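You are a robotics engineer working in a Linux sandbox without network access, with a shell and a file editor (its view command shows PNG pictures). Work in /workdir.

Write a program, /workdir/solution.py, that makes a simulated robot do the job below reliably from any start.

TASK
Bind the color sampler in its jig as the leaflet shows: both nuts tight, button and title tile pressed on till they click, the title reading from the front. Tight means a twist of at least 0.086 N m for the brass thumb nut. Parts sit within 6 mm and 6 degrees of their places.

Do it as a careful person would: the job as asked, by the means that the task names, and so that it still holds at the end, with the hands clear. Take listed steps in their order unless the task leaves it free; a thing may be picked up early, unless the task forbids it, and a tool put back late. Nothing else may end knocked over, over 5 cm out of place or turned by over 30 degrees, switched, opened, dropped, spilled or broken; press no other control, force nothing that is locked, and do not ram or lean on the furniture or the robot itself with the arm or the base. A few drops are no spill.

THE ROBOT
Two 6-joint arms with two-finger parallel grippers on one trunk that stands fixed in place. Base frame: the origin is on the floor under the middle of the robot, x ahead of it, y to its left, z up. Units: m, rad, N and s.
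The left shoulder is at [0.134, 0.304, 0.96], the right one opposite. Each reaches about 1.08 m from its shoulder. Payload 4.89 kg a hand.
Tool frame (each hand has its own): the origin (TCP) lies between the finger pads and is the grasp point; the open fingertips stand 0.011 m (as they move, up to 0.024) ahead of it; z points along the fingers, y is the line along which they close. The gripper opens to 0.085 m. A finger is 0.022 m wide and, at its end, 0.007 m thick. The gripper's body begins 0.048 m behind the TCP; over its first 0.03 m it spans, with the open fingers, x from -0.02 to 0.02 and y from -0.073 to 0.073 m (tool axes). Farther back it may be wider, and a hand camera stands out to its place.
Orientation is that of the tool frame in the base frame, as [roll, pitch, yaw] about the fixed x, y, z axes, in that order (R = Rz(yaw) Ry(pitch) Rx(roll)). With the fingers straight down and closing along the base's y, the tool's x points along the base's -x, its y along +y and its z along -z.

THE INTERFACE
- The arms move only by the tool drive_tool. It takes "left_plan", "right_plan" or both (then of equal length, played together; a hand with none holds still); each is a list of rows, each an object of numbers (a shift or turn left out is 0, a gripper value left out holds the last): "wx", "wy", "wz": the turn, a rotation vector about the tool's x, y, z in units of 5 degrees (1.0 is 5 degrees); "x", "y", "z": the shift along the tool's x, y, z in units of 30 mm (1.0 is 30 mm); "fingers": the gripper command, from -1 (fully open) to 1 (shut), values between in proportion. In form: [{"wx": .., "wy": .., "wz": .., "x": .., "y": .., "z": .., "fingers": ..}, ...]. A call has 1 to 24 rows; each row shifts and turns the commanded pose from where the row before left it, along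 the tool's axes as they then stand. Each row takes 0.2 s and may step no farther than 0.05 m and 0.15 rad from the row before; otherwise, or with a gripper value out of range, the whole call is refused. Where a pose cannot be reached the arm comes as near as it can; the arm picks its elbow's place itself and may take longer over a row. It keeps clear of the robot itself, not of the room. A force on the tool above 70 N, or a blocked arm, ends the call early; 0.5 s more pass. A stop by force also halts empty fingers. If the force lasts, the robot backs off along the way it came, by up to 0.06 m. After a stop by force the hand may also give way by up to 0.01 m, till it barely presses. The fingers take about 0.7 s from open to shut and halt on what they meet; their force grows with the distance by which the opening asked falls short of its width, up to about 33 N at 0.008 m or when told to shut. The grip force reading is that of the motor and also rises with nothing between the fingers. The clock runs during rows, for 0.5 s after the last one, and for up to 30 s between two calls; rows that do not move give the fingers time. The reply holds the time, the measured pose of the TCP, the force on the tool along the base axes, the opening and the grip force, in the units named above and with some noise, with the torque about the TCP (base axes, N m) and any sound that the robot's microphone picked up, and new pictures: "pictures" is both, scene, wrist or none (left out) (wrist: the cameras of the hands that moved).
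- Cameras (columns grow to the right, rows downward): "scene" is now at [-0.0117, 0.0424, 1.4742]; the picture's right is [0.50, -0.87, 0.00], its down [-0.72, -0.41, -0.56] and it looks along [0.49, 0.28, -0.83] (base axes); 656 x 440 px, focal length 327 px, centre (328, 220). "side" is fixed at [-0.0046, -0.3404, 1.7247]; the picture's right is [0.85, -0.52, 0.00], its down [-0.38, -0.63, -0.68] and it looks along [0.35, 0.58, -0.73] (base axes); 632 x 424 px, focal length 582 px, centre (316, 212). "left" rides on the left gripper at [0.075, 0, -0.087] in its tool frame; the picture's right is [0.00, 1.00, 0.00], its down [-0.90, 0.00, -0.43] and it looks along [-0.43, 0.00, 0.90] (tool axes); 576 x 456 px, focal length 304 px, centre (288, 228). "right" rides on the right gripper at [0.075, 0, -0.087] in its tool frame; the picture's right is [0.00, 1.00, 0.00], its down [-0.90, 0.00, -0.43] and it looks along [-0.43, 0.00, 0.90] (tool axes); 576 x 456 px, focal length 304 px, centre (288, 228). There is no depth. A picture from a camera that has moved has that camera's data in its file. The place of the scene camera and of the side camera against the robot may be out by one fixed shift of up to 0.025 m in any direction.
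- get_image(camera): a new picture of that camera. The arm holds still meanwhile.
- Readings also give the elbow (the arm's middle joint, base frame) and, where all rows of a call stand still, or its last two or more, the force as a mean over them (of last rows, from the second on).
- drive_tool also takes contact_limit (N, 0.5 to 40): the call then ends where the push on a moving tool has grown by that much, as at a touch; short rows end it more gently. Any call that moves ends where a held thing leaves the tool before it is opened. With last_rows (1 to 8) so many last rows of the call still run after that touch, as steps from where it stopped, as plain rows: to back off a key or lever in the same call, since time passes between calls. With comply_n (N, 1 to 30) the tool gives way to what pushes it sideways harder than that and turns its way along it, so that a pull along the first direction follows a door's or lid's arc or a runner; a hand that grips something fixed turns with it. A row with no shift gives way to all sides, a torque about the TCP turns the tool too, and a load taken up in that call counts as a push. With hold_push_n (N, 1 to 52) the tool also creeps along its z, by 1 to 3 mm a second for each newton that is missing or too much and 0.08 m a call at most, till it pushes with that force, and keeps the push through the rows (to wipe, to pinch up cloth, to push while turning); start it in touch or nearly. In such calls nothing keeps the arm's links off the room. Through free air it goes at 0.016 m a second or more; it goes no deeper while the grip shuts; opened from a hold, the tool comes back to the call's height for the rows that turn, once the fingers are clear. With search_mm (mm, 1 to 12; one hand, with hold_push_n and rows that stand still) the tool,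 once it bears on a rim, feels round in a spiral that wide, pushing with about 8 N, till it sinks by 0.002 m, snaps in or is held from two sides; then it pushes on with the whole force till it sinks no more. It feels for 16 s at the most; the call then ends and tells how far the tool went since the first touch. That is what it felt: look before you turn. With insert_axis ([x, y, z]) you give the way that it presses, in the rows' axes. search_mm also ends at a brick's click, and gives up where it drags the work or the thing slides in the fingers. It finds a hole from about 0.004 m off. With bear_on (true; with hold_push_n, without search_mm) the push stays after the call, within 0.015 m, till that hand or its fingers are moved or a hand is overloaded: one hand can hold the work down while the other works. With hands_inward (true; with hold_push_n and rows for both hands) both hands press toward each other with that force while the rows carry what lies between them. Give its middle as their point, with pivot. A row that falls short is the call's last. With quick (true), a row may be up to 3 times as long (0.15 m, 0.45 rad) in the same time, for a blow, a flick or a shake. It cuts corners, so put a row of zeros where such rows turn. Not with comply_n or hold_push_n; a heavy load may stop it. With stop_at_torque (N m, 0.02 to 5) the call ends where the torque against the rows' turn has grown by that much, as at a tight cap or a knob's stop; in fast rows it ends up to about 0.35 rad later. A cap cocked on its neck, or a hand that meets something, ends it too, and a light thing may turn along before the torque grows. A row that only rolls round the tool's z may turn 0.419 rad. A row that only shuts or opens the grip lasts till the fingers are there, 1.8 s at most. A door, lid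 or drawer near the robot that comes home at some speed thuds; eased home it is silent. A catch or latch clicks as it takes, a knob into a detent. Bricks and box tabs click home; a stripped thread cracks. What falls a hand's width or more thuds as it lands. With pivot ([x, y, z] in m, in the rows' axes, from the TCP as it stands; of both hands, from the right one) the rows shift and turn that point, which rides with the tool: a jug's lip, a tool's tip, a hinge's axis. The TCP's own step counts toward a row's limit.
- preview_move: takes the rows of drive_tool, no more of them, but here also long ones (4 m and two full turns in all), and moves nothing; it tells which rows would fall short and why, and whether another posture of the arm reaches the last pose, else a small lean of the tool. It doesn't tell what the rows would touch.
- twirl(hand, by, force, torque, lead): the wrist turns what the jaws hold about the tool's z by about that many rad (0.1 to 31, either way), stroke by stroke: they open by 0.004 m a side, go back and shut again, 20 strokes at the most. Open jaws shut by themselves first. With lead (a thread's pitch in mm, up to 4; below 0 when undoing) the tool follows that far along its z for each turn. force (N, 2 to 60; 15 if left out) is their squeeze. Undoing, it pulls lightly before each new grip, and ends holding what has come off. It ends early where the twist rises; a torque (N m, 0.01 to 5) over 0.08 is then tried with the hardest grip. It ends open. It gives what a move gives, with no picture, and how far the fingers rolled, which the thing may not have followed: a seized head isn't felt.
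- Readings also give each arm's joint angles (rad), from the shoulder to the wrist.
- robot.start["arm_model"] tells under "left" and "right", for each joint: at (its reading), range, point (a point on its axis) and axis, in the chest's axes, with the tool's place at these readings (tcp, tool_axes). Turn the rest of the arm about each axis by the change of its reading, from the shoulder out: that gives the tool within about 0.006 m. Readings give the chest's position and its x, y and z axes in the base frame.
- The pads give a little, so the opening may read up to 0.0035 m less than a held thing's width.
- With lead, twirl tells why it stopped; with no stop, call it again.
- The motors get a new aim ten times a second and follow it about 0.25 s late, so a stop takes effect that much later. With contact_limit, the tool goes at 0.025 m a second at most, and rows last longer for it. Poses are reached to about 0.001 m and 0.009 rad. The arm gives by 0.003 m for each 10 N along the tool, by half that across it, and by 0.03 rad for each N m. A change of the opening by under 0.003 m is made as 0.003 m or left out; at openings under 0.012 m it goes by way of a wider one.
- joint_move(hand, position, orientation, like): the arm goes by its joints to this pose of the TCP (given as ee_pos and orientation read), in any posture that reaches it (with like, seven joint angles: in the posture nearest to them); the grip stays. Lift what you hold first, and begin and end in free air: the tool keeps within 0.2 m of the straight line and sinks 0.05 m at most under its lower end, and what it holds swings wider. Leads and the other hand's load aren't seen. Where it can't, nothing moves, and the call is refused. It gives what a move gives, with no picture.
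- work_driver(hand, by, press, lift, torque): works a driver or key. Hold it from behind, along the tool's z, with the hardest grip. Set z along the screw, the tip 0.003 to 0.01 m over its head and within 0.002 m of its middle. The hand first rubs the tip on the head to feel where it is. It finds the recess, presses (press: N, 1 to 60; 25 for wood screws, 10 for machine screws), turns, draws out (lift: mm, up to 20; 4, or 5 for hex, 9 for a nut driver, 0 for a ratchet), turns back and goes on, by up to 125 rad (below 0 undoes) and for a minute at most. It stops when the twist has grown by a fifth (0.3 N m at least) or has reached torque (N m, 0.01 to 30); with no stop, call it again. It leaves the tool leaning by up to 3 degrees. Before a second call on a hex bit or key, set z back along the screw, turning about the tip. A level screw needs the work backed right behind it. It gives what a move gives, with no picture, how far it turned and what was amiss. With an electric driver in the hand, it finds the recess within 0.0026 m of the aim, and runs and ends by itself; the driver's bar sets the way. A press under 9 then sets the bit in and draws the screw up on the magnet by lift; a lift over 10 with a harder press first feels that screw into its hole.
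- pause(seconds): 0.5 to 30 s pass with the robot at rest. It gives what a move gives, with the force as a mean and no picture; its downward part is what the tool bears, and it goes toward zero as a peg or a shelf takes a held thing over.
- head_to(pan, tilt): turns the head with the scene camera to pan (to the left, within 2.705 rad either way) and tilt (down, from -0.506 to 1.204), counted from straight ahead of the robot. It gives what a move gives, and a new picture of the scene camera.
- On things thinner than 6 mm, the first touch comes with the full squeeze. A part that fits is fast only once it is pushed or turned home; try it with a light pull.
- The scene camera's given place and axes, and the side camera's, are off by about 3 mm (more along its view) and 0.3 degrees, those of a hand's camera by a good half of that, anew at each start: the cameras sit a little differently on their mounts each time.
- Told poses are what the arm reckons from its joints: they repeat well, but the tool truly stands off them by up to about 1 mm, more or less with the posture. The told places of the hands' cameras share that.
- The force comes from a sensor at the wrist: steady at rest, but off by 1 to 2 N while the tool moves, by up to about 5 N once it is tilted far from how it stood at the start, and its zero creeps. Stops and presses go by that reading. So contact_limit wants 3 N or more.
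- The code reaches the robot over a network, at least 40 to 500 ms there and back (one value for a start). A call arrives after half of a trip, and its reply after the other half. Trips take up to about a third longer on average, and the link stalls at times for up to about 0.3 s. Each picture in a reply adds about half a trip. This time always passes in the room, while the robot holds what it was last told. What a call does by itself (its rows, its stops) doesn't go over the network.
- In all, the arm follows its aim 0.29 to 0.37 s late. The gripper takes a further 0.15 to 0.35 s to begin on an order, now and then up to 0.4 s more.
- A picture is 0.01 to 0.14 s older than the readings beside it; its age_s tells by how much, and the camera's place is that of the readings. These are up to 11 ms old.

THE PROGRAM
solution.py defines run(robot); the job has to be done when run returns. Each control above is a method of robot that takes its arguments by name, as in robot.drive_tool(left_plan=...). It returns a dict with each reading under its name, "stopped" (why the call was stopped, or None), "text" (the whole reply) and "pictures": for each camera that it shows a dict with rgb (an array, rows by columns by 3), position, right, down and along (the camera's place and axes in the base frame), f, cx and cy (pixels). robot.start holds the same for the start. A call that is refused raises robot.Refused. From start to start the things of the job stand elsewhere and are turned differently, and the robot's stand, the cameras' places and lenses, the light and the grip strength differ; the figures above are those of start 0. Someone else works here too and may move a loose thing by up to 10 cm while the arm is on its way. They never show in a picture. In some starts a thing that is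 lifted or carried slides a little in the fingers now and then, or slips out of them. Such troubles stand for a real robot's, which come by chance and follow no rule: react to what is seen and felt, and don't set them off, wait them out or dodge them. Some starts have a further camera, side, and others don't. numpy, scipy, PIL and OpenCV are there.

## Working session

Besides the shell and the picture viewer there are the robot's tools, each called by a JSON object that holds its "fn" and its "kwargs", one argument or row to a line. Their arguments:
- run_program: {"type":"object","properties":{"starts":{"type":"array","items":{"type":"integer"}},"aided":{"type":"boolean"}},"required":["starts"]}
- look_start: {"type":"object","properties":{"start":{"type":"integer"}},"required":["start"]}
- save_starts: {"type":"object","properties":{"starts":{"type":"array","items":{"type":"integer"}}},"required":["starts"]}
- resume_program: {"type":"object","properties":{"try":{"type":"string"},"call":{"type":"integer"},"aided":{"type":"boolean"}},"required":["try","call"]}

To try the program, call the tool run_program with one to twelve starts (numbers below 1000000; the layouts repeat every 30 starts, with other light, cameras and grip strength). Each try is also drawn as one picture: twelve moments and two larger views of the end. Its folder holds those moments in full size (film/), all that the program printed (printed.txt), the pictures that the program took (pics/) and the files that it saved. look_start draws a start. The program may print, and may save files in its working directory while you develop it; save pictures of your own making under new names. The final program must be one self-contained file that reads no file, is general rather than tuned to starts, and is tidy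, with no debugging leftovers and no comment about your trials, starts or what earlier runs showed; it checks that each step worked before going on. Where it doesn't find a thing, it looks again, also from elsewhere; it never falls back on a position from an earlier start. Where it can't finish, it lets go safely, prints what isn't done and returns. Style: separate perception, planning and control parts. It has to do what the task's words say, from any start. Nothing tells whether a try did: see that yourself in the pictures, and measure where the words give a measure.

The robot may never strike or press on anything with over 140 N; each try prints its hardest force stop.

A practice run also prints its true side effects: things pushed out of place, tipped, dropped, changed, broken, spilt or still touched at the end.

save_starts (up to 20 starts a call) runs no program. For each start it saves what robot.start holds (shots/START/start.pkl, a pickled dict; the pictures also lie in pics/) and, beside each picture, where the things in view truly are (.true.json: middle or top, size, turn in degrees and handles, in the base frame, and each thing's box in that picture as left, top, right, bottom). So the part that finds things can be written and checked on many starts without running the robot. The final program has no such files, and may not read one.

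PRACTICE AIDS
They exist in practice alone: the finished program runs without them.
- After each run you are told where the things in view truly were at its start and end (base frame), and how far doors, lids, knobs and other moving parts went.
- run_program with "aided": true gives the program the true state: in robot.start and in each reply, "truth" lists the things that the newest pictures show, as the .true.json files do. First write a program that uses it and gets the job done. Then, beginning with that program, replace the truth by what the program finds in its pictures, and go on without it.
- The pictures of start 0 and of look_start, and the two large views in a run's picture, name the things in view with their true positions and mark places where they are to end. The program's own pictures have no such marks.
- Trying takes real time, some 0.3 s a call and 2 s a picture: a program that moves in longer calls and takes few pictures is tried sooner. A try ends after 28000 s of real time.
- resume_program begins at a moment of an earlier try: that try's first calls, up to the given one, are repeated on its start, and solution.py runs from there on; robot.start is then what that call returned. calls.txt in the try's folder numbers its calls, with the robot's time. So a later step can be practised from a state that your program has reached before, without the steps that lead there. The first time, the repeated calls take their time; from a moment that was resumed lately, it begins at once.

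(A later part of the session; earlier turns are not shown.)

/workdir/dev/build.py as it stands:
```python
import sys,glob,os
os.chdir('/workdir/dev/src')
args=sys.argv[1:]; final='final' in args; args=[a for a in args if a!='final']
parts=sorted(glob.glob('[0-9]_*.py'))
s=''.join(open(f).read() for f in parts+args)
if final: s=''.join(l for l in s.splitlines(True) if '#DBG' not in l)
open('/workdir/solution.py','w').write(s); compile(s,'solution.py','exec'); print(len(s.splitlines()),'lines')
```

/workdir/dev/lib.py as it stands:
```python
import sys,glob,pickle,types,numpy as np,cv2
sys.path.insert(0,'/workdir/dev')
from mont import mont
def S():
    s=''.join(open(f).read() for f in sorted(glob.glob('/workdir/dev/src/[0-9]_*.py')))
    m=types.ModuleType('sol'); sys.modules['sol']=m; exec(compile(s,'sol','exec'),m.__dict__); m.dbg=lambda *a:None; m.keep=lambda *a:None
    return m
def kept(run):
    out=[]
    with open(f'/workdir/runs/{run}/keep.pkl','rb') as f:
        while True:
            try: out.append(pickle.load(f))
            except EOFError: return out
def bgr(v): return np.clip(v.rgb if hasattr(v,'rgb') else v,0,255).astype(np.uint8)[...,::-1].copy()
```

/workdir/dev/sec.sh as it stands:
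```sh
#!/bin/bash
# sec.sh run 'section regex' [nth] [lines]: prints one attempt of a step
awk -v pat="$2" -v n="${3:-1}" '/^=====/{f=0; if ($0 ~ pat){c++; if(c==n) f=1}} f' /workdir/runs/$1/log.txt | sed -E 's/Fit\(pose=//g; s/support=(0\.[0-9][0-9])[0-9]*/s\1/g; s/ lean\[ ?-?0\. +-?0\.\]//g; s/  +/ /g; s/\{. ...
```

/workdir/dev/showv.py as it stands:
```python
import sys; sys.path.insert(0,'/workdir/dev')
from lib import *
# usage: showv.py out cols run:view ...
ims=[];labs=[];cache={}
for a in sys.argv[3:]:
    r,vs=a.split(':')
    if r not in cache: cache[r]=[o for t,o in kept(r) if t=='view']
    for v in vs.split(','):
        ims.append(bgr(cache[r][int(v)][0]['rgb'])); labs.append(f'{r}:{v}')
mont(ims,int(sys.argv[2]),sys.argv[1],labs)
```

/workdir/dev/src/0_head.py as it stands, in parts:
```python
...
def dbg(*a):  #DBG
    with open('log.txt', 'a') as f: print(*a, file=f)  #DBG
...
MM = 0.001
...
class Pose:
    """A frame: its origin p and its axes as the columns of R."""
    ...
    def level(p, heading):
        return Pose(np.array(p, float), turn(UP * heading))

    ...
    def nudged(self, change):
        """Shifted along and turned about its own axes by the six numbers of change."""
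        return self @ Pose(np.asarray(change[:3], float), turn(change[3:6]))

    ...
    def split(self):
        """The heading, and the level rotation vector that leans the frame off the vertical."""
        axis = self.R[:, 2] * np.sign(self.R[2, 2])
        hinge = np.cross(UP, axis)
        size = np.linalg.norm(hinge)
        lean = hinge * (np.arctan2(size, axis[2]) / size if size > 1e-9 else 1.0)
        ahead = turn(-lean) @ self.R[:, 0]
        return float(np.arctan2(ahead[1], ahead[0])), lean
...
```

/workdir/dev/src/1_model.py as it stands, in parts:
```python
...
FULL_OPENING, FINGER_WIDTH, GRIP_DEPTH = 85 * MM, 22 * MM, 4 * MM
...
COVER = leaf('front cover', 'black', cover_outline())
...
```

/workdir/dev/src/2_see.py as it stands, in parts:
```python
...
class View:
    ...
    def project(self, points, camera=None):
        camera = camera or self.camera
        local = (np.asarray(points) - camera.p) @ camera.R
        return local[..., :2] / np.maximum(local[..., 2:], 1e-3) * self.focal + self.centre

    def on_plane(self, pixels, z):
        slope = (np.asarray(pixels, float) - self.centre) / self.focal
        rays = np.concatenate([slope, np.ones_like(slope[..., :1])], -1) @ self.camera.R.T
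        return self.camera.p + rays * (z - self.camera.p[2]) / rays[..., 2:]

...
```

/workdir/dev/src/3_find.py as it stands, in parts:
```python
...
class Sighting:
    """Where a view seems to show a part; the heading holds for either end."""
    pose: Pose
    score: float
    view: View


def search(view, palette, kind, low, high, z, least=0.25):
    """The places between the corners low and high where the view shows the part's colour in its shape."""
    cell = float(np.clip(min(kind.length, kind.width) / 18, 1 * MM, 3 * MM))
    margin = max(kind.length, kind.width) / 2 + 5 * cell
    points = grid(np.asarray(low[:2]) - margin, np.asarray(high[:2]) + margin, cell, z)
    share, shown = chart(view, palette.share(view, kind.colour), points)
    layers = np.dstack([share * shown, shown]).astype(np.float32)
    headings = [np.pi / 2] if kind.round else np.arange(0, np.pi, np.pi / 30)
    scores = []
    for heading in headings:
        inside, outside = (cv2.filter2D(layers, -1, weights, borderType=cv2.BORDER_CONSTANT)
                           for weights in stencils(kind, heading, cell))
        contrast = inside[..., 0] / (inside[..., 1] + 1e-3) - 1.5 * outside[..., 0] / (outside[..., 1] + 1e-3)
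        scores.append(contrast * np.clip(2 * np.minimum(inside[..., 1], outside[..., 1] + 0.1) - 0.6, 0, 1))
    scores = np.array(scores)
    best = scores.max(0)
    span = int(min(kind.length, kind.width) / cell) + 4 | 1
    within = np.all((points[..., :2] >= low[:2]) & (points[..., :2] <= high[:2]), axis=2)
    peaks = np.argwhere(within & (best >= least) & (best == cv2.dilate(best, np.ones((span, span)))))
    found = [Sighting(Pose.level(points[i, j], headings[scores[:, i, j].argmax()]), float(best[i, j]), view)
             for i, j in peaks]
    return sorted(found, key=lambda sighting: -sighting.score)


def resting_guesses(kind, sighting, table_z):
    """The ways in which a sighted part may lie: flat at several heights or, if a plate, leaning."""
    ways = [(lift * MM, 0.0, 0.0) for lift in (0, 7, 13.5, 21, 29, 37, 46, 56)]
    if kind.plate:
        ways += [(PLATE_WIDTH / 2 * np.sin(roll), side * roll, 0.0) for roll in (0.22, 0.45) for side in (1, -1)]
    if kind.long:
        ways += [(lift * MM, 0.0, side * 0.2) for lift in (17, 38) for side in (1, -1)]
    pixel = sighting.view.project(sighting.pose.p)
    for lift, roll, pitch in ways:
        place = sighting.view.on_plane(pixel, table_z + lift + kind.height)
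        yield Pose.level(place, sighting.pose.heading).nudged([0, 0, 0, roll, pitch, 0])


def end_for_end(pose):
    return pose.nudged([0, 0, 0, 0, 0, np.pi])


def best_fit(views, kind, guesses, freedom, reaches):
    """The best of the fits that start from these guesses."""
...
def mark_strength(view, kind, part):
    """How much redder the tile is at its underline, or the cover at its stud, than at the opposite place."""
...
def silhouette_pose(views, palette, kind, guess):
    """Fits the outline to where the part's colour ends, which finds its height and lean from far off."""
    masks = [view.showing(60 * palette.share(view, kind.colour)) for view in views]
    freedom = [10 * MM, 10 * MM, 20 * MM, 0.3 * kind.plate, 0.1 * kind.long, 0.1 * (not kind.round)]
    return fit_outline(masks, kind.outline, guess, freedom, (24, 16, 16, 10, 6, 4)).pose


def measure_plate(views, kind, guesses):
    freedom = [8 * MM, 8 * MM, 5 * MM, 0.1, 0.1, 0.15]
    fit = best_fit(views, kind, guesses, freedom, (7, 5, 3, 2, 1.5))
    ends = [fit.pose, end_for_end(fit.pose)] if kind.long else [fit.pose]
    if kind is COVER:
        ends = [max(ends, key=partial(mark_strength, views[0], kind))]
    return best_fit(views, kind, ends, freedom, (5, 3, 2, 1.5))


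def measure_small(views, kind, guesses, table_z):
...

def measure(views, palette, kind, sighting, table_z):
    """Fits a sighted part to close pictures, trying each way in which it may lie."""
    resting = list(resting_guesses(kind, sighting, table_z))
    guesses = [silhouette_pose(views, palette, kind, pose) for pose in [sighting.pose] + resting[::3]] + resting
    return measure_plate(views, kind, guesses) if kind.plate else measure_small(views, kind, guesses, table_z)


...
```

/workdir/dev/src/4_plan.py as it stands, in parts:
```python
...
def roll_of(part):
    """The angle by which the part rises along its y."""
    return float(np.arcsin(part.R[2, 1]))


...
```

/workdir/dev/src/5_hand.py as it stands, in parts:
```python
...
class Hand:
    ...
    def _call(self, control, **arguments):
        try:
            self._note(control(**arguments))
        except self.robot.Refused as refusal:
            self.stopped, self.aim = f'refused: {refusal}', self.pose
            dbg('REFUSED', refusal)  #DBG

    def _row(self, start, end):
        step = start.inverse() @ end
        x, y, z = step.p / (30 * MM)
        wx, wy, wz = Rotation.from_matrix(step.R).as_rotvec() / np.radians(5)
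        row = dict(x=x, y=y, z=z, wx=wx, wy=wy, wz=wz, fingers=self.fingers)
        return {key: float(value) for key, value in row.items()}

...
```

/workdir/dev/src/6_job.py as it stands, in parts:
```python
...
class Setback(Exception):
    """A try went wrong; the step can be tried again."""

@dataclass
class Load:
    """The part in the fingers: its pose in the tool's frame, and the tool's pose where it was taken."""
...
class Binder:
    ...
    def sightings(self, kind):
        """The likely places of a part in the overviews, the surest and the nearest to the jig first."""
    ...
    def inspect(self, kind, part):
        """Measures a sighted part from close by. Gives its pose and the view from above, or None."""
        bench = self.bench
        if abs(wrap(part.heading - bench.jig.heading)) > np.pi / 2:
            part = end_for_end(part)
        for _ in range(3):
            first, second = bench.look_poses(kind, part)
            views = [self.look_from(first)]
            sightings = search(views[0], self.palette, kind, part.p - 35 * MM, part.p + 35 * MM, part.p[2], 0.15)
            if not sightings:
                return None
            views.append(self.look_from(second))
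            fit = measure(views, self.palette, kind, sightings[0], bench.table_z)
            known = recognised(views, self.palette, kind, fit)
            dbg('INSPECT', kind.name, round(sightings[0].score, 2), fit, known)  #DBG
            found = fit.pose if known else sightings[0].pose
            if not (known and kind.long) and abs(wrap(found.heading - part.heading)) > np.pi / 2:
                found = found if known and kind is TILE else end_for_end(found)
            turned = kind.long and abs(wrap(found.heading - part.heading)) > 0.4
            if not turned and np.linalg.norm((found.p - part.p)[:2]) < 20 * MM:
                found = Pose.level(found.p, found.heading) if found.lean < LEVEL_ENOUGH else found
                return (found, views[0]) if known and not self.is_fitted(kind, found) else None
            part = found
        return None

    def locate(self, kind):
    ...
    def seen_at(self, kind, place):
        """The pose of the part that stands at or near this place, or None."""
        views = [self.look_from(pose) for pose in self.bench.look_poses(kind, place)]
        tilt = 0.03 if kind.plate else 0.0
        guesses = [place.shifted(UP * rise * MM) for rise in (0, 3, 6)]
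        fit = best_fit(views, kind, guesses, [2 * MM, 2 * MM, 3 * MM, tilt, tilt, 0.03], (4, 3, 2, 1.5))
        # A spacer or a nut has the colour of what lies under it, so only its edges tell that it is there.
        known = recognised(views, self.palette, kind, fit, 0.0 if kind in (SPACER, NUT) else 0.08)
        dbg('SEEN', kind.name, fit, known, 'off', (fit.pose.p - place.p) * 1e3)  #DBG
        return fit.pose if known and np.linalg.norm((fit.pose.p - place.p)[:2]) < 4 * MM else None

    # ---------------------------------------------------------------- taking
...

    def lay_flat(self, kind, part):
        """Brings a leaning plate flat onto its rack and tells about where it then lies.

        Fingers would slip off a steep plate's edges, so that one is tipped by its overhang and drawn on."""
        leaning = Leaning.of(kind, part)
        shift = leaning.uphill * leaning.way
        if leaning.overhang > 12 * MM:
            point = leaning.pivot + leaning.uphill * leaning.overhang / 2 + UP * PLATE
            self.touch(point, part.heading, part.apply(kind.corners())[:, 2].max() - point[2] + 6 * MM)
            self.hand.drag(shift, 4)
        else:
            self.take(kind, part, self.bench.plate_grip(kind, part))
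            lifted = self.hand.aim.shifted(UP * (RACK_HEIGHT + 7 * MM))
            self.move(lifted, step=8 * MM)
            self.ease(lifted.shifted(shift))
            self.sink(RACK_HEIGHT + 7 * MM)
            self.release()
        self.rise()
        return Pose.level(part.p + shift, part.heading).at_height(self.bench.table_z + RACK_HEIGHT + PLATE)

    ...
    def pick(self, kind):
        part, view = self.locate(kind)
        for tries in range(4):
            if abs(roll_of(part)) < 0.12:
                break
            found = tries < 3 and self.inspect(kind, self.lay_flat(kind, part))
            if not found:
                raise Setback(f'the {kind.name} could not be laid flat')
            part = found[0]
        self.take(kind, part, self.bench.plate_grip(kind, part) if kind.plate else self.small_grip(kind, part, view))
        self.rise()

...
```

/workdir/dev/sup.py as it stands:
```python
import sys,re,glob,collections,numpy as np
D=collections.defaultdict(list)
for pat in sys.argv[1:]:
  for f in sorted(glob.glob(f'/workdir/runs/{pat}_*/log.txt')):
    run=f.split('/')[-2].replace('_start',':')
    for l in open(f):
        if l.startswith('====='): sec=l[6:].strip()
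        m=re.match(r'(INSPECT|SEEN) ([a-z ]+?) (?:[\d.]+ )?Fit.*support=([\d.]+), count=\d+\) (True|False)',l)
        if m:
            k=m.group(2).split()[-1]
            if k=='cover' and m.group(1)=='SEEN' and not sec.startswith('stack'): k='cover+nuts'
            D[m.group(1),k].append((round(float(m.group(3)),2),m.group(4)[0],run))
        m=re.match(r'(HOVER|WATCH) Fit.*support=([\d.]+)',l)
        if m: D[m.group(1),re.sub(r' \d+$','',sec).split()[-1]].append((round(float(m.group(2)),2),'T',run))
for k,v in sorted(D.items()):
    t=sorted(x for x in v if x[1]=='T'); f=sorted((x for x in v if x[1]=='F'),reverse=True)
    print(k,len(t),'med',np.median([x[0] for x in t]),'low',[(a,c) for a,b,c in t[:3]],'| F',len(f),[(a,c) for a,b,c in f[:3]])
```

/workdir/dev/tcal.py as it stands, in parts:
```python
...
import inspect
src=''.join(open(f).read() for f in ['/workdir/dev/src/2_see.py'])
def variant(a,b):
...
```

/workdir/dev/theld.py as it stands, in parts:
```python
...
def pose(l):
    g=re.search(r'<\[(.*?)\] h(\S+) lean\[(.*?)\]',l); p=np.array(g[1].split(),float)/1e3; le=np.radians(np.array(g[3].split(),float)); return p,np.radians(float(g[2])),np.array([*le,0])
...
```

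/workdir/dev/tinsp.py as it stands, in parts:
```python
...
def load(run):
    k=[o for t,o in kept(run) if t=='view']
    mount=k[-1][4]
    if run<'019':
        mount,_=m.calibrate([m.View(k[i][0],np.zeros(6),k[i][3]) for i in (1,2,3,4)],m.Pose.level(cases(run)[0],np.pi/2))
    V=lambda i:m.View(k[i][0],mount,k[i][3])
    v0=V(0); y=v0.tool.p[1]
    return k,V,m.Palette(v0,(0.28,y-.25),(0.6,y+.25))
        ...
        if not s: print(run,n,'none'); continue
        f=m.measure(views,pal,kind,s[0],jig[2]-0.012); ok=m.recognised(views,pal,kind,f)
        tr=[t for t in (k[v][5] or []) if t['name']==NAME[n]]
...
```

```bash
cd /workdir && cat runs/02[023]_*/log.txt | grep -o "heard: .*" | cut -c1-40 | sort | uniq -c; grep -h -A1 "twirl" runs/023_start119/log.txt | grep -v twirl$ | cut -c1-520; cat runs/02[023]_*/log.txt | grep -A1 "twirl$" | grep -c "rose to the torque";  cat runs/02[023]_*/log.txt | grep -c "twirl$"; W=170 bash dev/sec.sh 023_start118 'red leaf 0' 1 | grep -v "drive n" | head -40; python3 dev/sup.py 023 | cut -c1-170
```

```text
     54 heard: snap
    t798.2 <[471.43 382.39 814.92] h40.51 lean[ 0.76 -0.4 ]> F [0.4, 0.5, -0.4] [-0.1, 0.09, 0.0] w 0.0215 0.0  fingers rolled: 16.581 strokes: 6
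--
    t876.7 <[471.63 381.99 814.52] h40.22 lean[ 0.76 -0.41]> F [-0.1, 0.3, -0.5] [-0.07, 0.01, 0.0] w 0.0215 0.0  fingers rolled: 16.581 strokes: 6
--
    t918.1 <[471.73 382.19 816.22] h-167.42 lean[-0.48 -0.11]> F [0.3, 0.5, -0.4] [-0.07, 0.07, 0.0] w 0.0215 0.2 the twist at the wrist rose to the torque asked for fingers rolled: 5.061 strokes: 4
--
    t1030.5 <[509.83 382.39 814.72] h40.79 lean[-0.33  0.24]> F [0.0, 1.0, -0.2] [-0.15, 0.03, 0.0] w 0.022 0.1  fingers rolled: 16.581 strokes: 6
--
    t1106.4 <[509.33 382.79 815.72] h39.88 lean[-0.89  0.3 ]> F [0.0, 0.6, 0.1] [-0.1, 0.04, 0.0] w 0.0215 0.0  fingers rolled: 16.581 strokes: 6
--
    t1148.2 <[509.13 382.79 816.72] h-156.59 lean[0.25 0.23]> F [0.0, 0.4, -0.3] [-0.07, 0.03, 0.0] w 0.0215 0.1 the twist at the wrist rose to the torque asked for fingers rolled: 5.061 strokes: 4
--
    t1183.3 <[471.53 382.09 816.22] h82.22 lean[ 0.1  -0.11]> F [0.1, 0.4, 0.3] [-0.07, 0.05, 0.0] w 0.0215 0.0 the twist at the wrist rose to the torque asked for fingers rolled: 0.017 strokes: 2
82
192
===== stack the red leaf 0
sightings red leaf [(<[584.84 621.89 756.13] h96.00>, 0.79)]
 t533.5 <[586.44 621.79 836.82] h95.63 lean[-0.09 -0.22]> F [-1.1, 0.1, 0.2] [-0.03, -0.14, 0.02] w 0.0703 0.0 
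 view 66
 t536.3 <[544.34 617.49 836.22] h95.63 lean[-0.09 -0.22]> F [-0.4, -0.3, -0.2] [0.04, -0.05, 0.01] w 0.0703 0.1 
 view 67
INSPECT red leaf 0.88 <[592.38 623.45 753.06] h97.12 lean[-0.25 17.56]>, s0.98, count=294) True
 t540.7 <[544.34 617.49 836.12] h95.63 lean[-0.09 -0.22]> F [-0.4, 0.0, -0.2] [0.0, -0.04, 0.01] w 0.0 21.2 
 t542.8 <[570.34 620.29 836.92] h96.89 lean[-0.1 -0.1]> F [-0.8, 0.5, -0.3] [-0.08, -0.11, 0.0] w 0.0 20.8 
 t546.6 <[570.34 620.09 794.92] h96.89 lean[-0.1 -0.1]> F [-0.4, 0.1, 1.1] [-0.02, -0.06, 0.02] w 0.0 20.6 
 t549.9 <[570.54 620.29 783.32] h96.89 lean[-0.09 -0.22]> F [-0.4, -0.4, 1.9] [0.05, -0.05, 0.02] w 0.0 20.9 row 12 (left hand): touch
 t554.3 <[529.34 616.19 768.12] h96.89 lean[ 0.05 -0.38]> F [2.5, 0.5, 3.5] [0.02, -0.02, 0.02] w 0.0 21.0 
 t557.4 <[527.84 615.59 834.52] h96.89 lean[-0.1 -0.1]> F [0.2, 0.0, -0.1] [0.0, 0.03, 0.0] w 0.0 21.4 
 t559.2 <[529.64 616.39 836.42] h96.89 lean[-0.1 -0.1]> F [-0.3, -0.3, 0.0] [0.02, -0.05, 0.01] w 0.0 20.9 
 t561.3 <[550.04 617.89 836.82] h96.89 lean[-0.1 -0.1]> F [-0.6, -0.1, 0.3] [0.0, -0.1, 0.01] w 0.0 21.1 
 t564.3 <[550.04 617.89 836.82] h96.89 lean[-0.1 -0.1]> F [-0.4, 0.6, 0.3] [-0.1, -0.06, 0.01] w 0.0852 0.1 
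 view 68
SETBACK stack the red leaf the red leaf could not be laid flat t 564.3
 t566.9 <[550.14 617.79 840.02] h96.89 lean[-0.1 -0.1]> F [-0.7, 0.3, -0.3] [-0.05, -0.09, 0.0] w 0.0852 0.1 
('HOVER', 'button') 12 med 0.74 low [(0.58, '023:125'), (0.7, '023:117'), (0.7, '023:121')] | F 0 []
('HOVER', 'cover') 13 med 0.86 low [(0.78, '023:130'), (0.83, '023:117'), (0.84, '023:117')] | F 0 []
('HOVER', 'leaf') 64 med 0.97 low [(0.76, '023:134'), (0.86, '023:125'), (0.86, '023:127')] | F 0 []
('HOVER', 'nut') 24 med 0.97 low [(0.8, '023:127'), (0.89, '023:134'), (0.9, '023:117')] | F 0 []
('HOVER', 'spacer') 60 med 0.98 low [(0.72, '023:117'), (0.84, '023:134'), (0.85, '023:127')] | F 0 []
('HOVER', 'tile') 12 med 0.955 low [(0.9, '023:117'), (0.91, '023:120'), (0.92, '023:126')] | F 0 []
('INSPECT', 'button') 12 med 0.79 low [(0.75, '023:130'), (0.76, '023:117'), (0.76, '023:136')] | F 0 []
('INSPECT', 'cover') 13 med 0.84 low [(0.72, '023:117'), (0.74, '023:127'), (0.77, '023:117')] | F 3 [(0.51, '023:117'), (0.48, '023:117'), (0.44, '023:117')]
('INSPECT', 'leaf') 73 med 0.96 low [(0.78, '023:117'), (0.86, '023:125'), (0.86, '023:130')] | F 0 []
('INSPECT', 'nut') 24 med 0.89 low [(0.78, '023:127'), (0.83, '023:121'), (0.84, '023:121')] | F 0 []
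('INSPECT', 'spacer') 60 med 0.97 low [(0.84, '023:121'), (0.9, '023:137'), (0.91, '023:121')] | F 0 []
('INSPECT', 'tile') 12 med 0.98 low [(0.89, '023:126'), (0.93, '023:117'), (0.97, '023:120')] | F 0 []
('SEEN', 'button') 12 med 0.765 low [(0.66, '023:117'), (0.66, '023:137'), (0.7, '023:126')] | F 0 []
('SEEN', 'cover') 12 med 0.87 low [(0.82, '023:117'), (0.82, '023:121'), (0.83, '023:134')] | F 1 [(0.54, '023:117')]
('SEEN', 'cover+nuts') 24 med 0.83 low [(0.72, '023:137'), (0.73, '023:136'), (0.75, '023:120')] | F 0 []
('SEEN', 'leaf') 61 med 0.84 low [(0.68, '023:121'), (0.74, '023:137'), (0.76, '023:118')] | F 3 [(0.82, '023:134'), (0.69, '023:117'), (0.65, '023:118')]
('SEEN', 'nut') 24 med 0.785 low [(0.67, '023:126'), (0.7, '023:117'), (0.7, '023:121')] | F 0 []
('SEEN', 'spacer') 60 med 0.93 low [(0.82, '023:121'), (0.85, '023:117'), (0.87, '023:130')] | F 0 []
('SEEN', 'tile') 12 med 0.865 low [(0.69, '023:119'), (0.78, '023:137'), (0.81, '023:136')] | F 0 []
('WATCH', 'button') 24 med 0.72 low [(0.58, '023:117'), (0.58, '023:137'), (0.62, '023:121')] | F 0 []
('WATCH', 'cover') 24 med 0.88 low [(0.83, '023:117'), (0.83, '023:127'), (0.83, '023:136')] | F 0 []
('WATCH', 'leaf') 141 med 0.91 low [(0.74, '023:134'), (0.77, '023:120'), (0.77, '023:130')] | F 0 []
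('WATCH', 'nut') 50 med 0.79 low [(0.67, '023:136'), (0.68, '023:118'), (0.68, '023:134')] | F 0 []
('WATCH', 'spacer') 143 med 0.91 low [(0.77, '023:117'), (0.78, '023:119'), (0.78, '023:127')] | F 0 []
('WATCH', 'tile') 24 med 0.85 low [(0.77, '023:134'), (0.79, '023:136'), (0.79, '023:136')] | F 0 []
```

```bash
cd /workdir && grep -h "SEEN.*leaf.*False" runs/02[023]_*/log.txt | cut -c1-200; echo; cat runs/02[023]_*/log.txt | grep "SEEN.*True" | python3 -c "
import sys,re,collections,numpy as np
D=collections.defaultdict(list)
for l in sys.stdin:
    k=re.match(r'SEEN (.*?) Fit',l).group(1).split()[-1]; D[k].append([float(x) for x in re.search(r'off \[(.*)\]',l).group(1).split()])
for k,v in D.items(): v=np.array(v); print(k,len(v),'dz',np.sort(v[:,2])[[0,1,len(v)//2,-2,-1]].round(1),'dxy',np.sort(np.hypot(v[:,0],v[:,1]))[[len(v)//2,-2,-1]].round(1))
"; awk '/===== stack the front cover 1/,/===== screw/' runs/023_start117/log.txt | grep -E "sightings|INSPECT|view|HELD|SEEN" | cut -c1-260; python3 dev/showv.py dev/o.png 3 023_start118:66,68 023_start117:$(awk '/===== stack the front cover 1/,/===== screw/' runs/023_start117/log.txt | grep -B2 INSPECT | grep view | awk '{print $2}' | head -4 | paste -sd,)
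```

```text
SEEN orange leaf Fit(pose=<[488.78 314.8  768.96] h89.43 lean[-1.07 -4.19]>, support=0.6104861025794034, count=478) False off [-0.8664 -0.4831 -3.4994]
SEEN green leaf Fit(pose=<[489.16 314.72 761.23] h89.72 lean[0.29 0.33]>, support=0.4727406025059984, count=490) False off [-0.978   0.2555  0.3267]
SEEN orange leaf Fit(pose=<[489.31 366.09 767.53] h90.13 lean[-1.86 -2.13]>, support=0.48179894179894184, count=477) False off [-0.2675  0.444  -5.3524]
SEEN yellow leaf Fit(pose=<[489.8  264.21 762.55] h89.87 lean[ 0.8  -1.37]>, support=0.6868337858007498, count=477) False off [-0.2107  0.0604 -4.329 ]
SEEN red leaf Fit(pose=<[488.45 315.11 775.27] h89.93 lean[-0.51 -0.1 ]>, support=0.6453205627946691, count=465) False off [-0.394   0.2221 -3.3532]
SEEN orange leaf Fit(pose=<[489.02 315.04 768.22] h90.06 lean[ 0.47 -0.37]>, support=0.8215406509998541, count=469) False off [ 0.0145  0.3386 -4.598 ]

leaf 141 dz [-0.7 -0.7  0.2  1.2  1.3] dxy [0.4 1.3 1.4]
spacer 140 dz [-0.6 -0.5  0.4  1.3  1.3] dxy [0.4 1.1 1.1]
cover 82 dz [-0.5 -0.5  0.2  0.9  1. ] dxy [0.4 0.9 1.2]
nut 55 dz [0.1 0.1 1.  1.7 1.9] dxy [0.3 0.8 0.8]
button 31 dz [0.  0.  0.7 2.1 2.6] dxy [0.4 0.8 1.1]
tile 32 dz [-0.9 -0.8 -0.   1.1  1.7] dxy [0.4 0.8 0.9]
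  view 101
  view 102
SEEN front cover Fit(pose=<[489.41 264.62 790.04] h89.81 lean[-0.63 -3.46]>, support=0.540804269106156, count=593) False off [-0.6002  0.4662  5.1581]
  view 103
  view 104
  view 105
sightings front cover [(<[520.01 145.15 756.38] h78.00 lean[0. 0.]>, 0.52)]
  view 106
  view 107
INSPECT front cover 0.39 Fit(pose=<[514.33 126.37 767.93] h-90.86 lean[10.47  0.46]>, support=0.4776355934713706, count=521) False
  view 108
  view 109
  view 110
  view 111
sightings front cover [(<[517.01 133.15 756.38] h78.00 lean[0. 0.]>, 0.72), (<[523.01 154.15 756.38] h78.00 lean[0. 0.]>, 0.61)]
  view 112
  view 113
INSPECT front cover 0.42 Fit(pose=<[514.51 148.42 766.67] h-91.47 lean[12.02 -2.13]>, support=0.44431267549382786, count=574) False
  view 114
  view 115
INSPECT front cover 0.38 Fit(pose=<[514.2  123.85 763.96] h-90.58 lean[9.9  0.14]>, support=0.5096226042284134, count=521) False
  view 116
  view 117
INSPECT front cover 0.49 Fit(pose=<[514.32 127.81 765.39] h88.84 lean[16.42 -0.05]>, support=0.7197922790515383, count=523) True
  view 118
HELD <[-0.14  0.05 14.24] h-0.28 lean[0.41 0.43]> <[-0.14  0.   14.24] h-0.00 lean[0.41 0.43]>
  view 119
  view 120
  view 121
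  view 122
SEEN front cover Fit(pose=<[489.85 264.3  785.22] h89.63 lean[-0.18  0.72]>, support=0.824226170521846, count=580) True off [-0.1632  0.1461  0.3372]
```

View /workdir/dev/o.png

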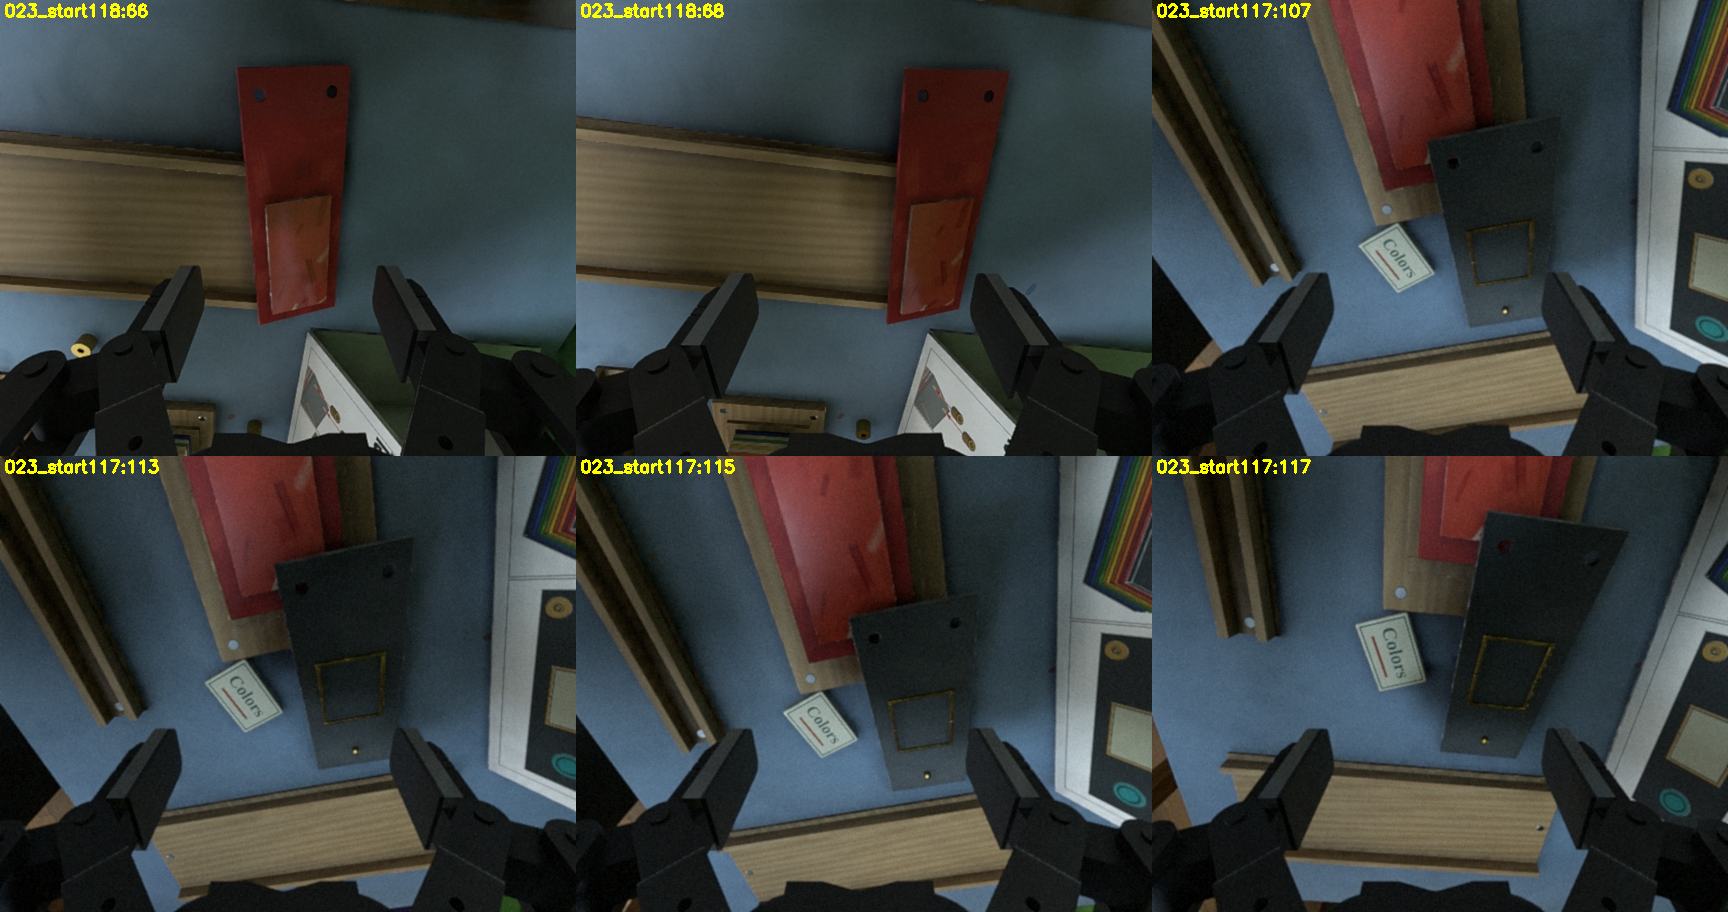

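```bash
cd /workdir && W=150 bash dev/sec.sh 023_start118 'red leaf 1' 1 | grep -E "INSPECT|touch|HELD|hold_push|SETBACK" | head; grep -h -B14 "hold_push_n': 4" runs/0{19,20,22,23}_*/log.txt | grep INSPECT | cut -c1-110; echo; for f in runs/0{19,20,22,23}_*/log.txt; do grep -E "INSPECT.*leaf|hold_push_n': 4" $f | python3 -c "
import sys,re
L=sys.stdin.read().splitlines(); out=[]
for i,l in enumerate(L):
    if l.startswith('INSPECT'):
        a=[float(x) for x in re.search(r'lean\[([^\]]*)\]',l).group(1).split()]
        if abs(a[1])>6.5: out.append(f'{a[1]:.1f}'+('drag' if i+1<len(L) and 'hold' in L[i+1] else 'grip'))
if out: print('$f'[5:-8],out)
"; done
```

```text
INSPECT red leaf 0.89 <[595.41 623.28 752.99] h96.11 lean[ 0.11 17.02]>, s0.96, count=316) True
HELD <[-0.96 0.21 10.23] h-0.25 lean[11.61 0.07]> <[-0.96 0. 10.23] h-0.00 lean[11.61 0.07]>
 t631.7 <[553.34 619.19 776.22] h95.88 lean[1.04 5.61]> F [-0.5, -0.2, 0.8] [-0.05, -0.16, 0.03] w 0.0571 25.6 row 7 (left hand): touch
INSPECT red leaf 0.98 <[551.7 618.44 756.37] h95.93 lean[ 0.28 -0.08]>, s0.97, count=465) True
HELD <[ 0.05 -1.02 14.56] h0.06 lean[0.21 0.11]> <[ 0.05 0. 14.56] h0.00 lean[0.21 0.11]>
INSPECT red leaf 0.91 Fit(pose=<[593.35 623.89 754.46] h97.46 lean[ 0.43 17.77]>, support=0.9813853955969866, 
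INSPECT yellow leaf 0.7 Fit(pose=<[321.72 576.87 754.94] h92.30 lean[ -0.05 -24.63]>, support=1.0, count=320) 
INSPECT green leaf 0.88 Fit(pose=<[323.4   43.47 755.03] h89.37 lean[  0.41 -27.91]>, support=0.95276317885013
INSPECT red leaf 0.89 Fit(pose=<[586.   622.85 756.  ] h99.60 lean[ 0.34 19.34]>, support=0.9647566181505601, 
INSPECT green leaf 0.82 Fit(pose=<[324.62  -0.36 756.86] h89.95 lean[  0.26 -28.72]>, support=0.88750000000000
INSPECT red leaf 0.88 Fit(pose=<[592.38 623.45 753.06] h97.12 lean[-0.25 17.56]>, support=0.9813315763052209, 
INSPECT yellow leaf 0.69 Fit(pose=<[321.71 576.96 754.83] h92.10 lean[ -0.05 -24.61]>, support=1.0, count=291)
INSPECT green leaf 0.84 Fit(pose=<[324.72  42.31 755.91] h89.53 lean[ -0.13 -28.08]>, support=0.95174129353233
INSPECT red leaf 0.85 Fit(pose=<[585.65 622.7  756.45] h99.77 lean[ 0.46 19.28]>, support=0.938211382113821, c
INSPECT green leaf 0.89 Fit(pose=<[322.88   0.66 755.02] h90.06 lean[ -0.15 -28.39]>, support=0.96296296296296

019_start42 ['15.5grip']
019_start58 ['17.8drag']
019_start65 ['-24.5grip', '-24.6drag']
019_start66 ['-27.9drag']
019_start74 ['19.3drag']
019_start77 ['-28.7drag']
020_start102 ['15.6grip']
023_start118 ['17.6drag', '17.0grip']
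023_start125 ['-24.6drag']
023_start126 ['-28.1drag']
023_start130 ['11.4grip']
023_start134 ['19.3drag']
023_start137 ['-28.4drag']
```

```bash
cd /workdir && for f in runs/0{20,22,23}_*/log.txt; do python3 - $f <<'EOF'
import sys,re
L=open(sys.argv[1]).read().splitlines(); last=None
for i,l in enumerate(L):
    if l.startswith('HELD'): h=i
    if l.startswith('SETBACK') and 'slipped' in l:
        ts=[x for x in L[h-1:i] if x.startswith('    t')]
        g=lambda x:re.match(r'\s+t([\d.]+) <\[([^\]]*)\]',x).groups()
        print(sys.argv[1][5:-8],l[8:40],'| grip',g(ts[0]),'stop',g(ts[-1]),len(ts), ts[-1].split(' w ')[1][:60])
EOF
done
```

```text
020_start112 stack the orange leaf the orange | grip ('430.1', '443.23  22.19 770.24') stop ('435.4', '479.93 247.49 836.84') 3 0.0189 2.0 stopped in row 11 (left hand): the held thing lef
020_start92 press on the title tile the titl | grip ('1324.7', '471.02 152.38 768.1 ') stop ('1330.2', '489.92 314.38 837.5 ') 3 0.0 24.9 stopped in row 11 (left hand): the held thing left 
020_start98 stack the green leaf the green l | grip ('185.6', '346.19  42.38 770.79') stop ('198.9', '489.49 314.38 817.19') 6 0.04 1.5 stopped in row 7 (left hand): the held thing left t
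020_start99 stack the orange leaf the orange | grip ('431.6', '464.76  77.73 769.57') stop ('438.3', '490.96 365.03 837.07') 3 0.0445 1.6 stopped in row 16 (left hand): the held thing lef
022_start116 stack the front cover the front  | grip ('619.2', '544.08  31.34 769.38') stop ('625.2', '492.58 304.54 835.58') 3 0.0 5.4 stopped in row 14 (left hand): the held thing left t
022_start116 screw on the second nut the nut  | grip ('977.1', '557.68 505.14 766.88') stop ('983.0', '518.28 420.44 836.18') 3 0.0 22.1 stopped in row 14 (left hand): the held thing left 
023_start117 stack the yellow leaf the yellow | grip ('358.3', '363.66 541.27 770.87') stop ('363.2', '404.56 450.67 836.87') 3 0.0064 1.9 stopped in row 6 (left hand): the held thing left
023_start117 stack the front cover the front  | grip ('834.9', '545.36 -21.83 770.37') stop ('840.7', '508.96 162.87 836.57') 3 0.038 2.6 stopped in row 10 (left hand): the held thing left
023_start134 stack the orange leaf the orange | grip ('395.1', '447.41  17.71 770.31') stop ('400.0', '472.51 196.31 837.31') 3 0.0144 1.9 stopped in row 9 (left hand): the held thing left
```

```bash
cd /workdir && python3 - <<'EOF'
def sub(f,a,b):
    p='dev/src/'+f; s=open(p).read(); assert s.count(a)==1,(f,a,s.count(a)); open(p,'w').write(s.replace(a,b))
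sub('3_find.py','''        ways += [(lift * MM, 0.0, side * 0.2) for lift in (17, 38) for side in (1, -1)]
''','''        ways += [(lift * MM, 0.0, side * pitch) for lift, pitch in ((9, 0.1), (17, 0.2), (25, 0.3), (38, 0.2))
                 for side in (1, -1)]
''')
sub('3_find.py','''    ends = [fit.pose, end_for_end(fit.pose)] if kind.long else [fit.pose]
    if kind is COVER:
        ends = [max(ends, key=partial(mark_strength, views[0], kind))]
    return best_fit(views, kind, ends, freedom, (5, 3, 2, 1.5))
''','''    ends = (fit.pose, end_for_end(fit.pose)) if kind.long else (fit.pose,)
    if kind is COVER:
        fits = [best_fit(views, kind, [end], freedom, (5, 3, 2, 1.5)) for end in ends]
        return max(fits, key=lambda end: end.support + 0.3 * mark_strength(views[0], kind, end.pose))
    return best_fit(views, kind, ends, freedom, (5, 3, 2, 1.5))
''')
sub('6_job.py','''        return fit.pose if known and np.linalg.norm((fit.pose.p - place.p)[:2]) < 4 * MM else None
''','''        off = fit.pose.p - place.p
        return fit.pose if known and np.linalg.norm(off[:2]) < 4 * MM and off[2] > -2.5 * MM else None
''')
sub('6_job.py','''    def lay_flat(self, kind, part):
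''','''    def lay_flat(self, kind, part, steep_overhang):
''')
sub('6_job.py','leaning.overhang > 12 * MM','leaning.overhang > steep_overhang')
sub('6_job.py','''        for tries in range(4):
            if abs(roll_of(part)) < 0.12:
                break
            found = tries < 3 and self.inspect(kind, self.lay_flat(kind, part))
            if not found:
                raise Setback(f'the {kind.name} could not be laid flat')
            part = found[0]
''','''        for steep_overhang in (15 * MM, 21 * MM, 10 * MM):
            if leans(part):
                expected = self.lay_flat(kind, part, steep_overhang)
                part, view = self.inspect(kind, expected) or self.inspect(kind, part) or self.locate(kind)
        if leans(part):
            raise Setback(f'the {kind.name} could not be laid flat')
''')
sub('4_plan.py','''@dataclass
class Grip:''','''def leans(part):
    """Tells whether the part lies too far on its side to be carried to the jig as it is."""
    return abs(roll_of(part)) > 0.12


@dataclass
class Grip:''')
EOF
cat > dev/src/dropper.py <<'EOF'


DROP_KINDS = None
def ONLY(b, steps):
    hand = b.hand
    rng = np.random.default_rng(int(abs(hand.pose.p[0]) * 1e5 + hand.robot.start['pictures']['left']['rgb'].mean() * 1e3))
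    state = dict(armed=False)
    plain_hover, plain_drive = b.hover, hand._drive
    def hover(goal, along=0.0):
        state['armed'], state['due'] = state.get('due', False), False
        plain_hover(goal, along)
    def drive(poses, **options):
        if not (state['armed'] and len(poses) > 5 and b.load):
            return plain_drive(poses, **options)
        state['armed'] = False
        k = int(rng.integers(max(1, (len(poses) - 3) // 3), min(len(poses) - 1, 21)))
        poses = poses[:k + 3]
        rows = [hand._row(p, q) for p, q in zip([hand.aim] + poses, poses)]
        for row in rows[k - 1:]:
            row['fingers'] = float(np.clip(1 - 2 * (b.load.kind.width + 6 * MM) / FULL_OPENING, -1, 1))
        hand.aim = poses[-1]
        hand._call(hand.robot.drive_tool, left_plan=rows)
        dbg('DROPPED', b.load.kind.name, poses[min(k, len(poses) - 1)])
        hand.stopped = 'left the tool'
        return False
    b.hover, hand._drive = hover, drive
    def wrapped(name, step):
        def f(tries):
            state['due'] = tries == 0
            step(tries)
        return name, f
    return [wrapped(*s) for s in steps]
EOF
python3 dev/build.py dropper.py; cd dev; python3 tinsp.py cover 023_start117 | cut -c1-170
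```

```text
1483 lines
tart117 99 front cover  <[545.43 -21.08 756.86] h90.15 lean[ 0.04 -0.06]> sup 0.77 (was 0.77) True [ 0. -1.] 0 2.0s
tart117 107 front cover LOW <[514.33 126.37 767.93] h-90.86 lean[10.47  0.46]> sup 0.48 (was 0.48) False [ 0. -2.] 17 1.8s
tart117 113 front cover LOW <[514.07 124.32 763.64] h89.05 lean[ 8.71 -0.21]> sup 0.50 (was 0.44) False [ 0. -4.] 17 2.0s
tart117 115 front cover LOW <[514.18 123.44 763.5 ] h89.46 lean[9.82 0.18]> sup 0.52 (was 0.51) False [ 0. -5.] 17 1.9s
tart117 117 front cover  <[514.31 127.37 765.21] h88.85 lean[16.58 -0.13]> sup 0.78 (was 0.72) True [ 0. -1.] 17 1.8s
```

```bash
cd /workdir && python3 - <<'EOF'
def sub(f,a,b):
    p='dev/src/'+f; s=open(p).read(); assert s.count(a)==1,(f,a,s.count(a)); open(p,'w').write(s.replace(a,b))
sub('3_find.py','''def resting_guesses(kind, sighting, table_z):
    """The ways in which a sighted part may lie: flat at several heights or, if a plate, leaning."""''','''def resting_guesses(view, kind, seen, table_z):
    """The ways in which a part that seems to be at this pose may lie: flat at several heights or leaning."""''')
sub('3_find.py','''    pixel = sighting.view.project(sighting.pose.p)
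    for lift, roll, pitch in ways:
        place = sighting.view.on_plane(pixel, table_z + lift + kind.height)
        yield Pose.level(place, sighting.pose.heading).nudged([0, 0, 0, roll, pitch, 0])
''','''    for lift, roll, pitch in ways:
        place = view.on_plane(view.project(seen.p), table_z + lift + kind.height)
        yield Pose.level(place, seen.heading).nudged([0, 0, 0, roll, pitch, 0])
''')
sub('3_find.py','''def measure(views, palette, kind, sighting, table_z):
    """Fits a sighted part to close pictures, trying each way in which it may lie."""
    resting = list(resting_guesses(kind, sighting, table_z))
    guesses = [silhouette_pose(views, palette, kind, pose) for pose in [sighting.pose] + resting[::3]] + resting
    return measure_plate(views, kind, guesses) if kind.plate else measure_small(views, kind, guesses, table_z)
''','''def measure(views, palette, kind, seen, table_z):
    """Fits a sighted part to close pictures, trying each way in which it may lie; a poor fit is the next start."""
    fits = []
    while len(fits) < 3 and all(fit.support < 0.7 for fit in fits):
        resting = list(resting_guesses(views[0], kind, seen, table_z))
        guesses = [silhouette_pose(views, palette, kind, pose) for pose in [seen] + resting[::3]] + resting
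        fits.append(measure_plate(views, kind, guesses) if kind.plate else measure_small(views, kind, guesses, table_z))
        seen = fits[-1].pose
    return max(fits, key=lambda fit: fit.support)
''')
sub('3_find.py','''    score: float
    view: View
''','''    score: float
''')
sub('3_find.py',''', float(best[i, j]), view)
             for i, j in peaks]''',''', float(best[i, j]))
             for i, j in peaks]''')
sub('6_job.py','kind, sightings[0], bench.table_z)','kind, sightings[0].pose, bench.table_z)')
EOF
sed -i 's/m.measure(views,pal,kind,s\[0\],/m.measure(views,pal,kind,s[0].pose,/' dev/tinsp.py; python3 dev/build.py dropper.py; cd dev; python3 tinsp.py cover 023_start117 | cut -c1-170;  python3 tinsp.py nut 020_start110 | cut -c1-170
```

```text
1485 lines
tart117 99 front cover  <[545.43 -21.08 756.86] h90.15 lean[ 0.04 -0.06]> sup 0.77 (was 0.77) True [ 0. -1.] 0 2.1s
tart117 107 front cover  <[514.08 126.87 764.92] h88.92 lean[16.61  0.13]> sup 0.81 (was 0.48) True [ 0. -1.] 17 3.5s
tart117 113 front cover  <[513.99 127.43 765.45] h88.85 lean[16.64 -0.26]> sup 0.75 (was 0.44) True [-0. -1.] 17 3.4s
tart117 115 front cover  <[514.13 126.62 764.74] h89.02 lean[16.52  0.19]> sup 0.83 (was 0.51) True [ 0. -1.] 17 3.2s
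tart117 117 front cover  <[514.31 127.37 765.21] h88.85 lean[16.58 -0.13]> sup 0.78 (was 0.72) True [ 0. -1.] 17 1.7s
tart110 94 nut  <[462.76 497.97 750.54] h90.00 lean[0. 0.]> sup 0.91 (was 0.91) True [-1. -1.] 0 1.1s
tart110 101 nut LOW <[514.07 430.69 786.98] h90.00 lean[0. 0.]> sup 0.38 (was 0.43) False [43. -2.] 0 2.7s
tart110 108 nut  <[306.19 450.92 750.54] h90.00 lean[0. 0.]> sup 0.91 (was 0.91) True [-1. -1.] 0 1.1s
tart110 115 nut LOW <[500.43 339.66 778.39] h90.00 lean[0. 0.]> sup 0.37 (was 0.37) False [ 29. -93.] 0 2.9s
tart110 117 nut LOW <[487.91 305.81 789.58] h90.00 lean[0. 0.]> sup 0.36 (was 0.36) False [  17. -127.] 0 2.9s
```

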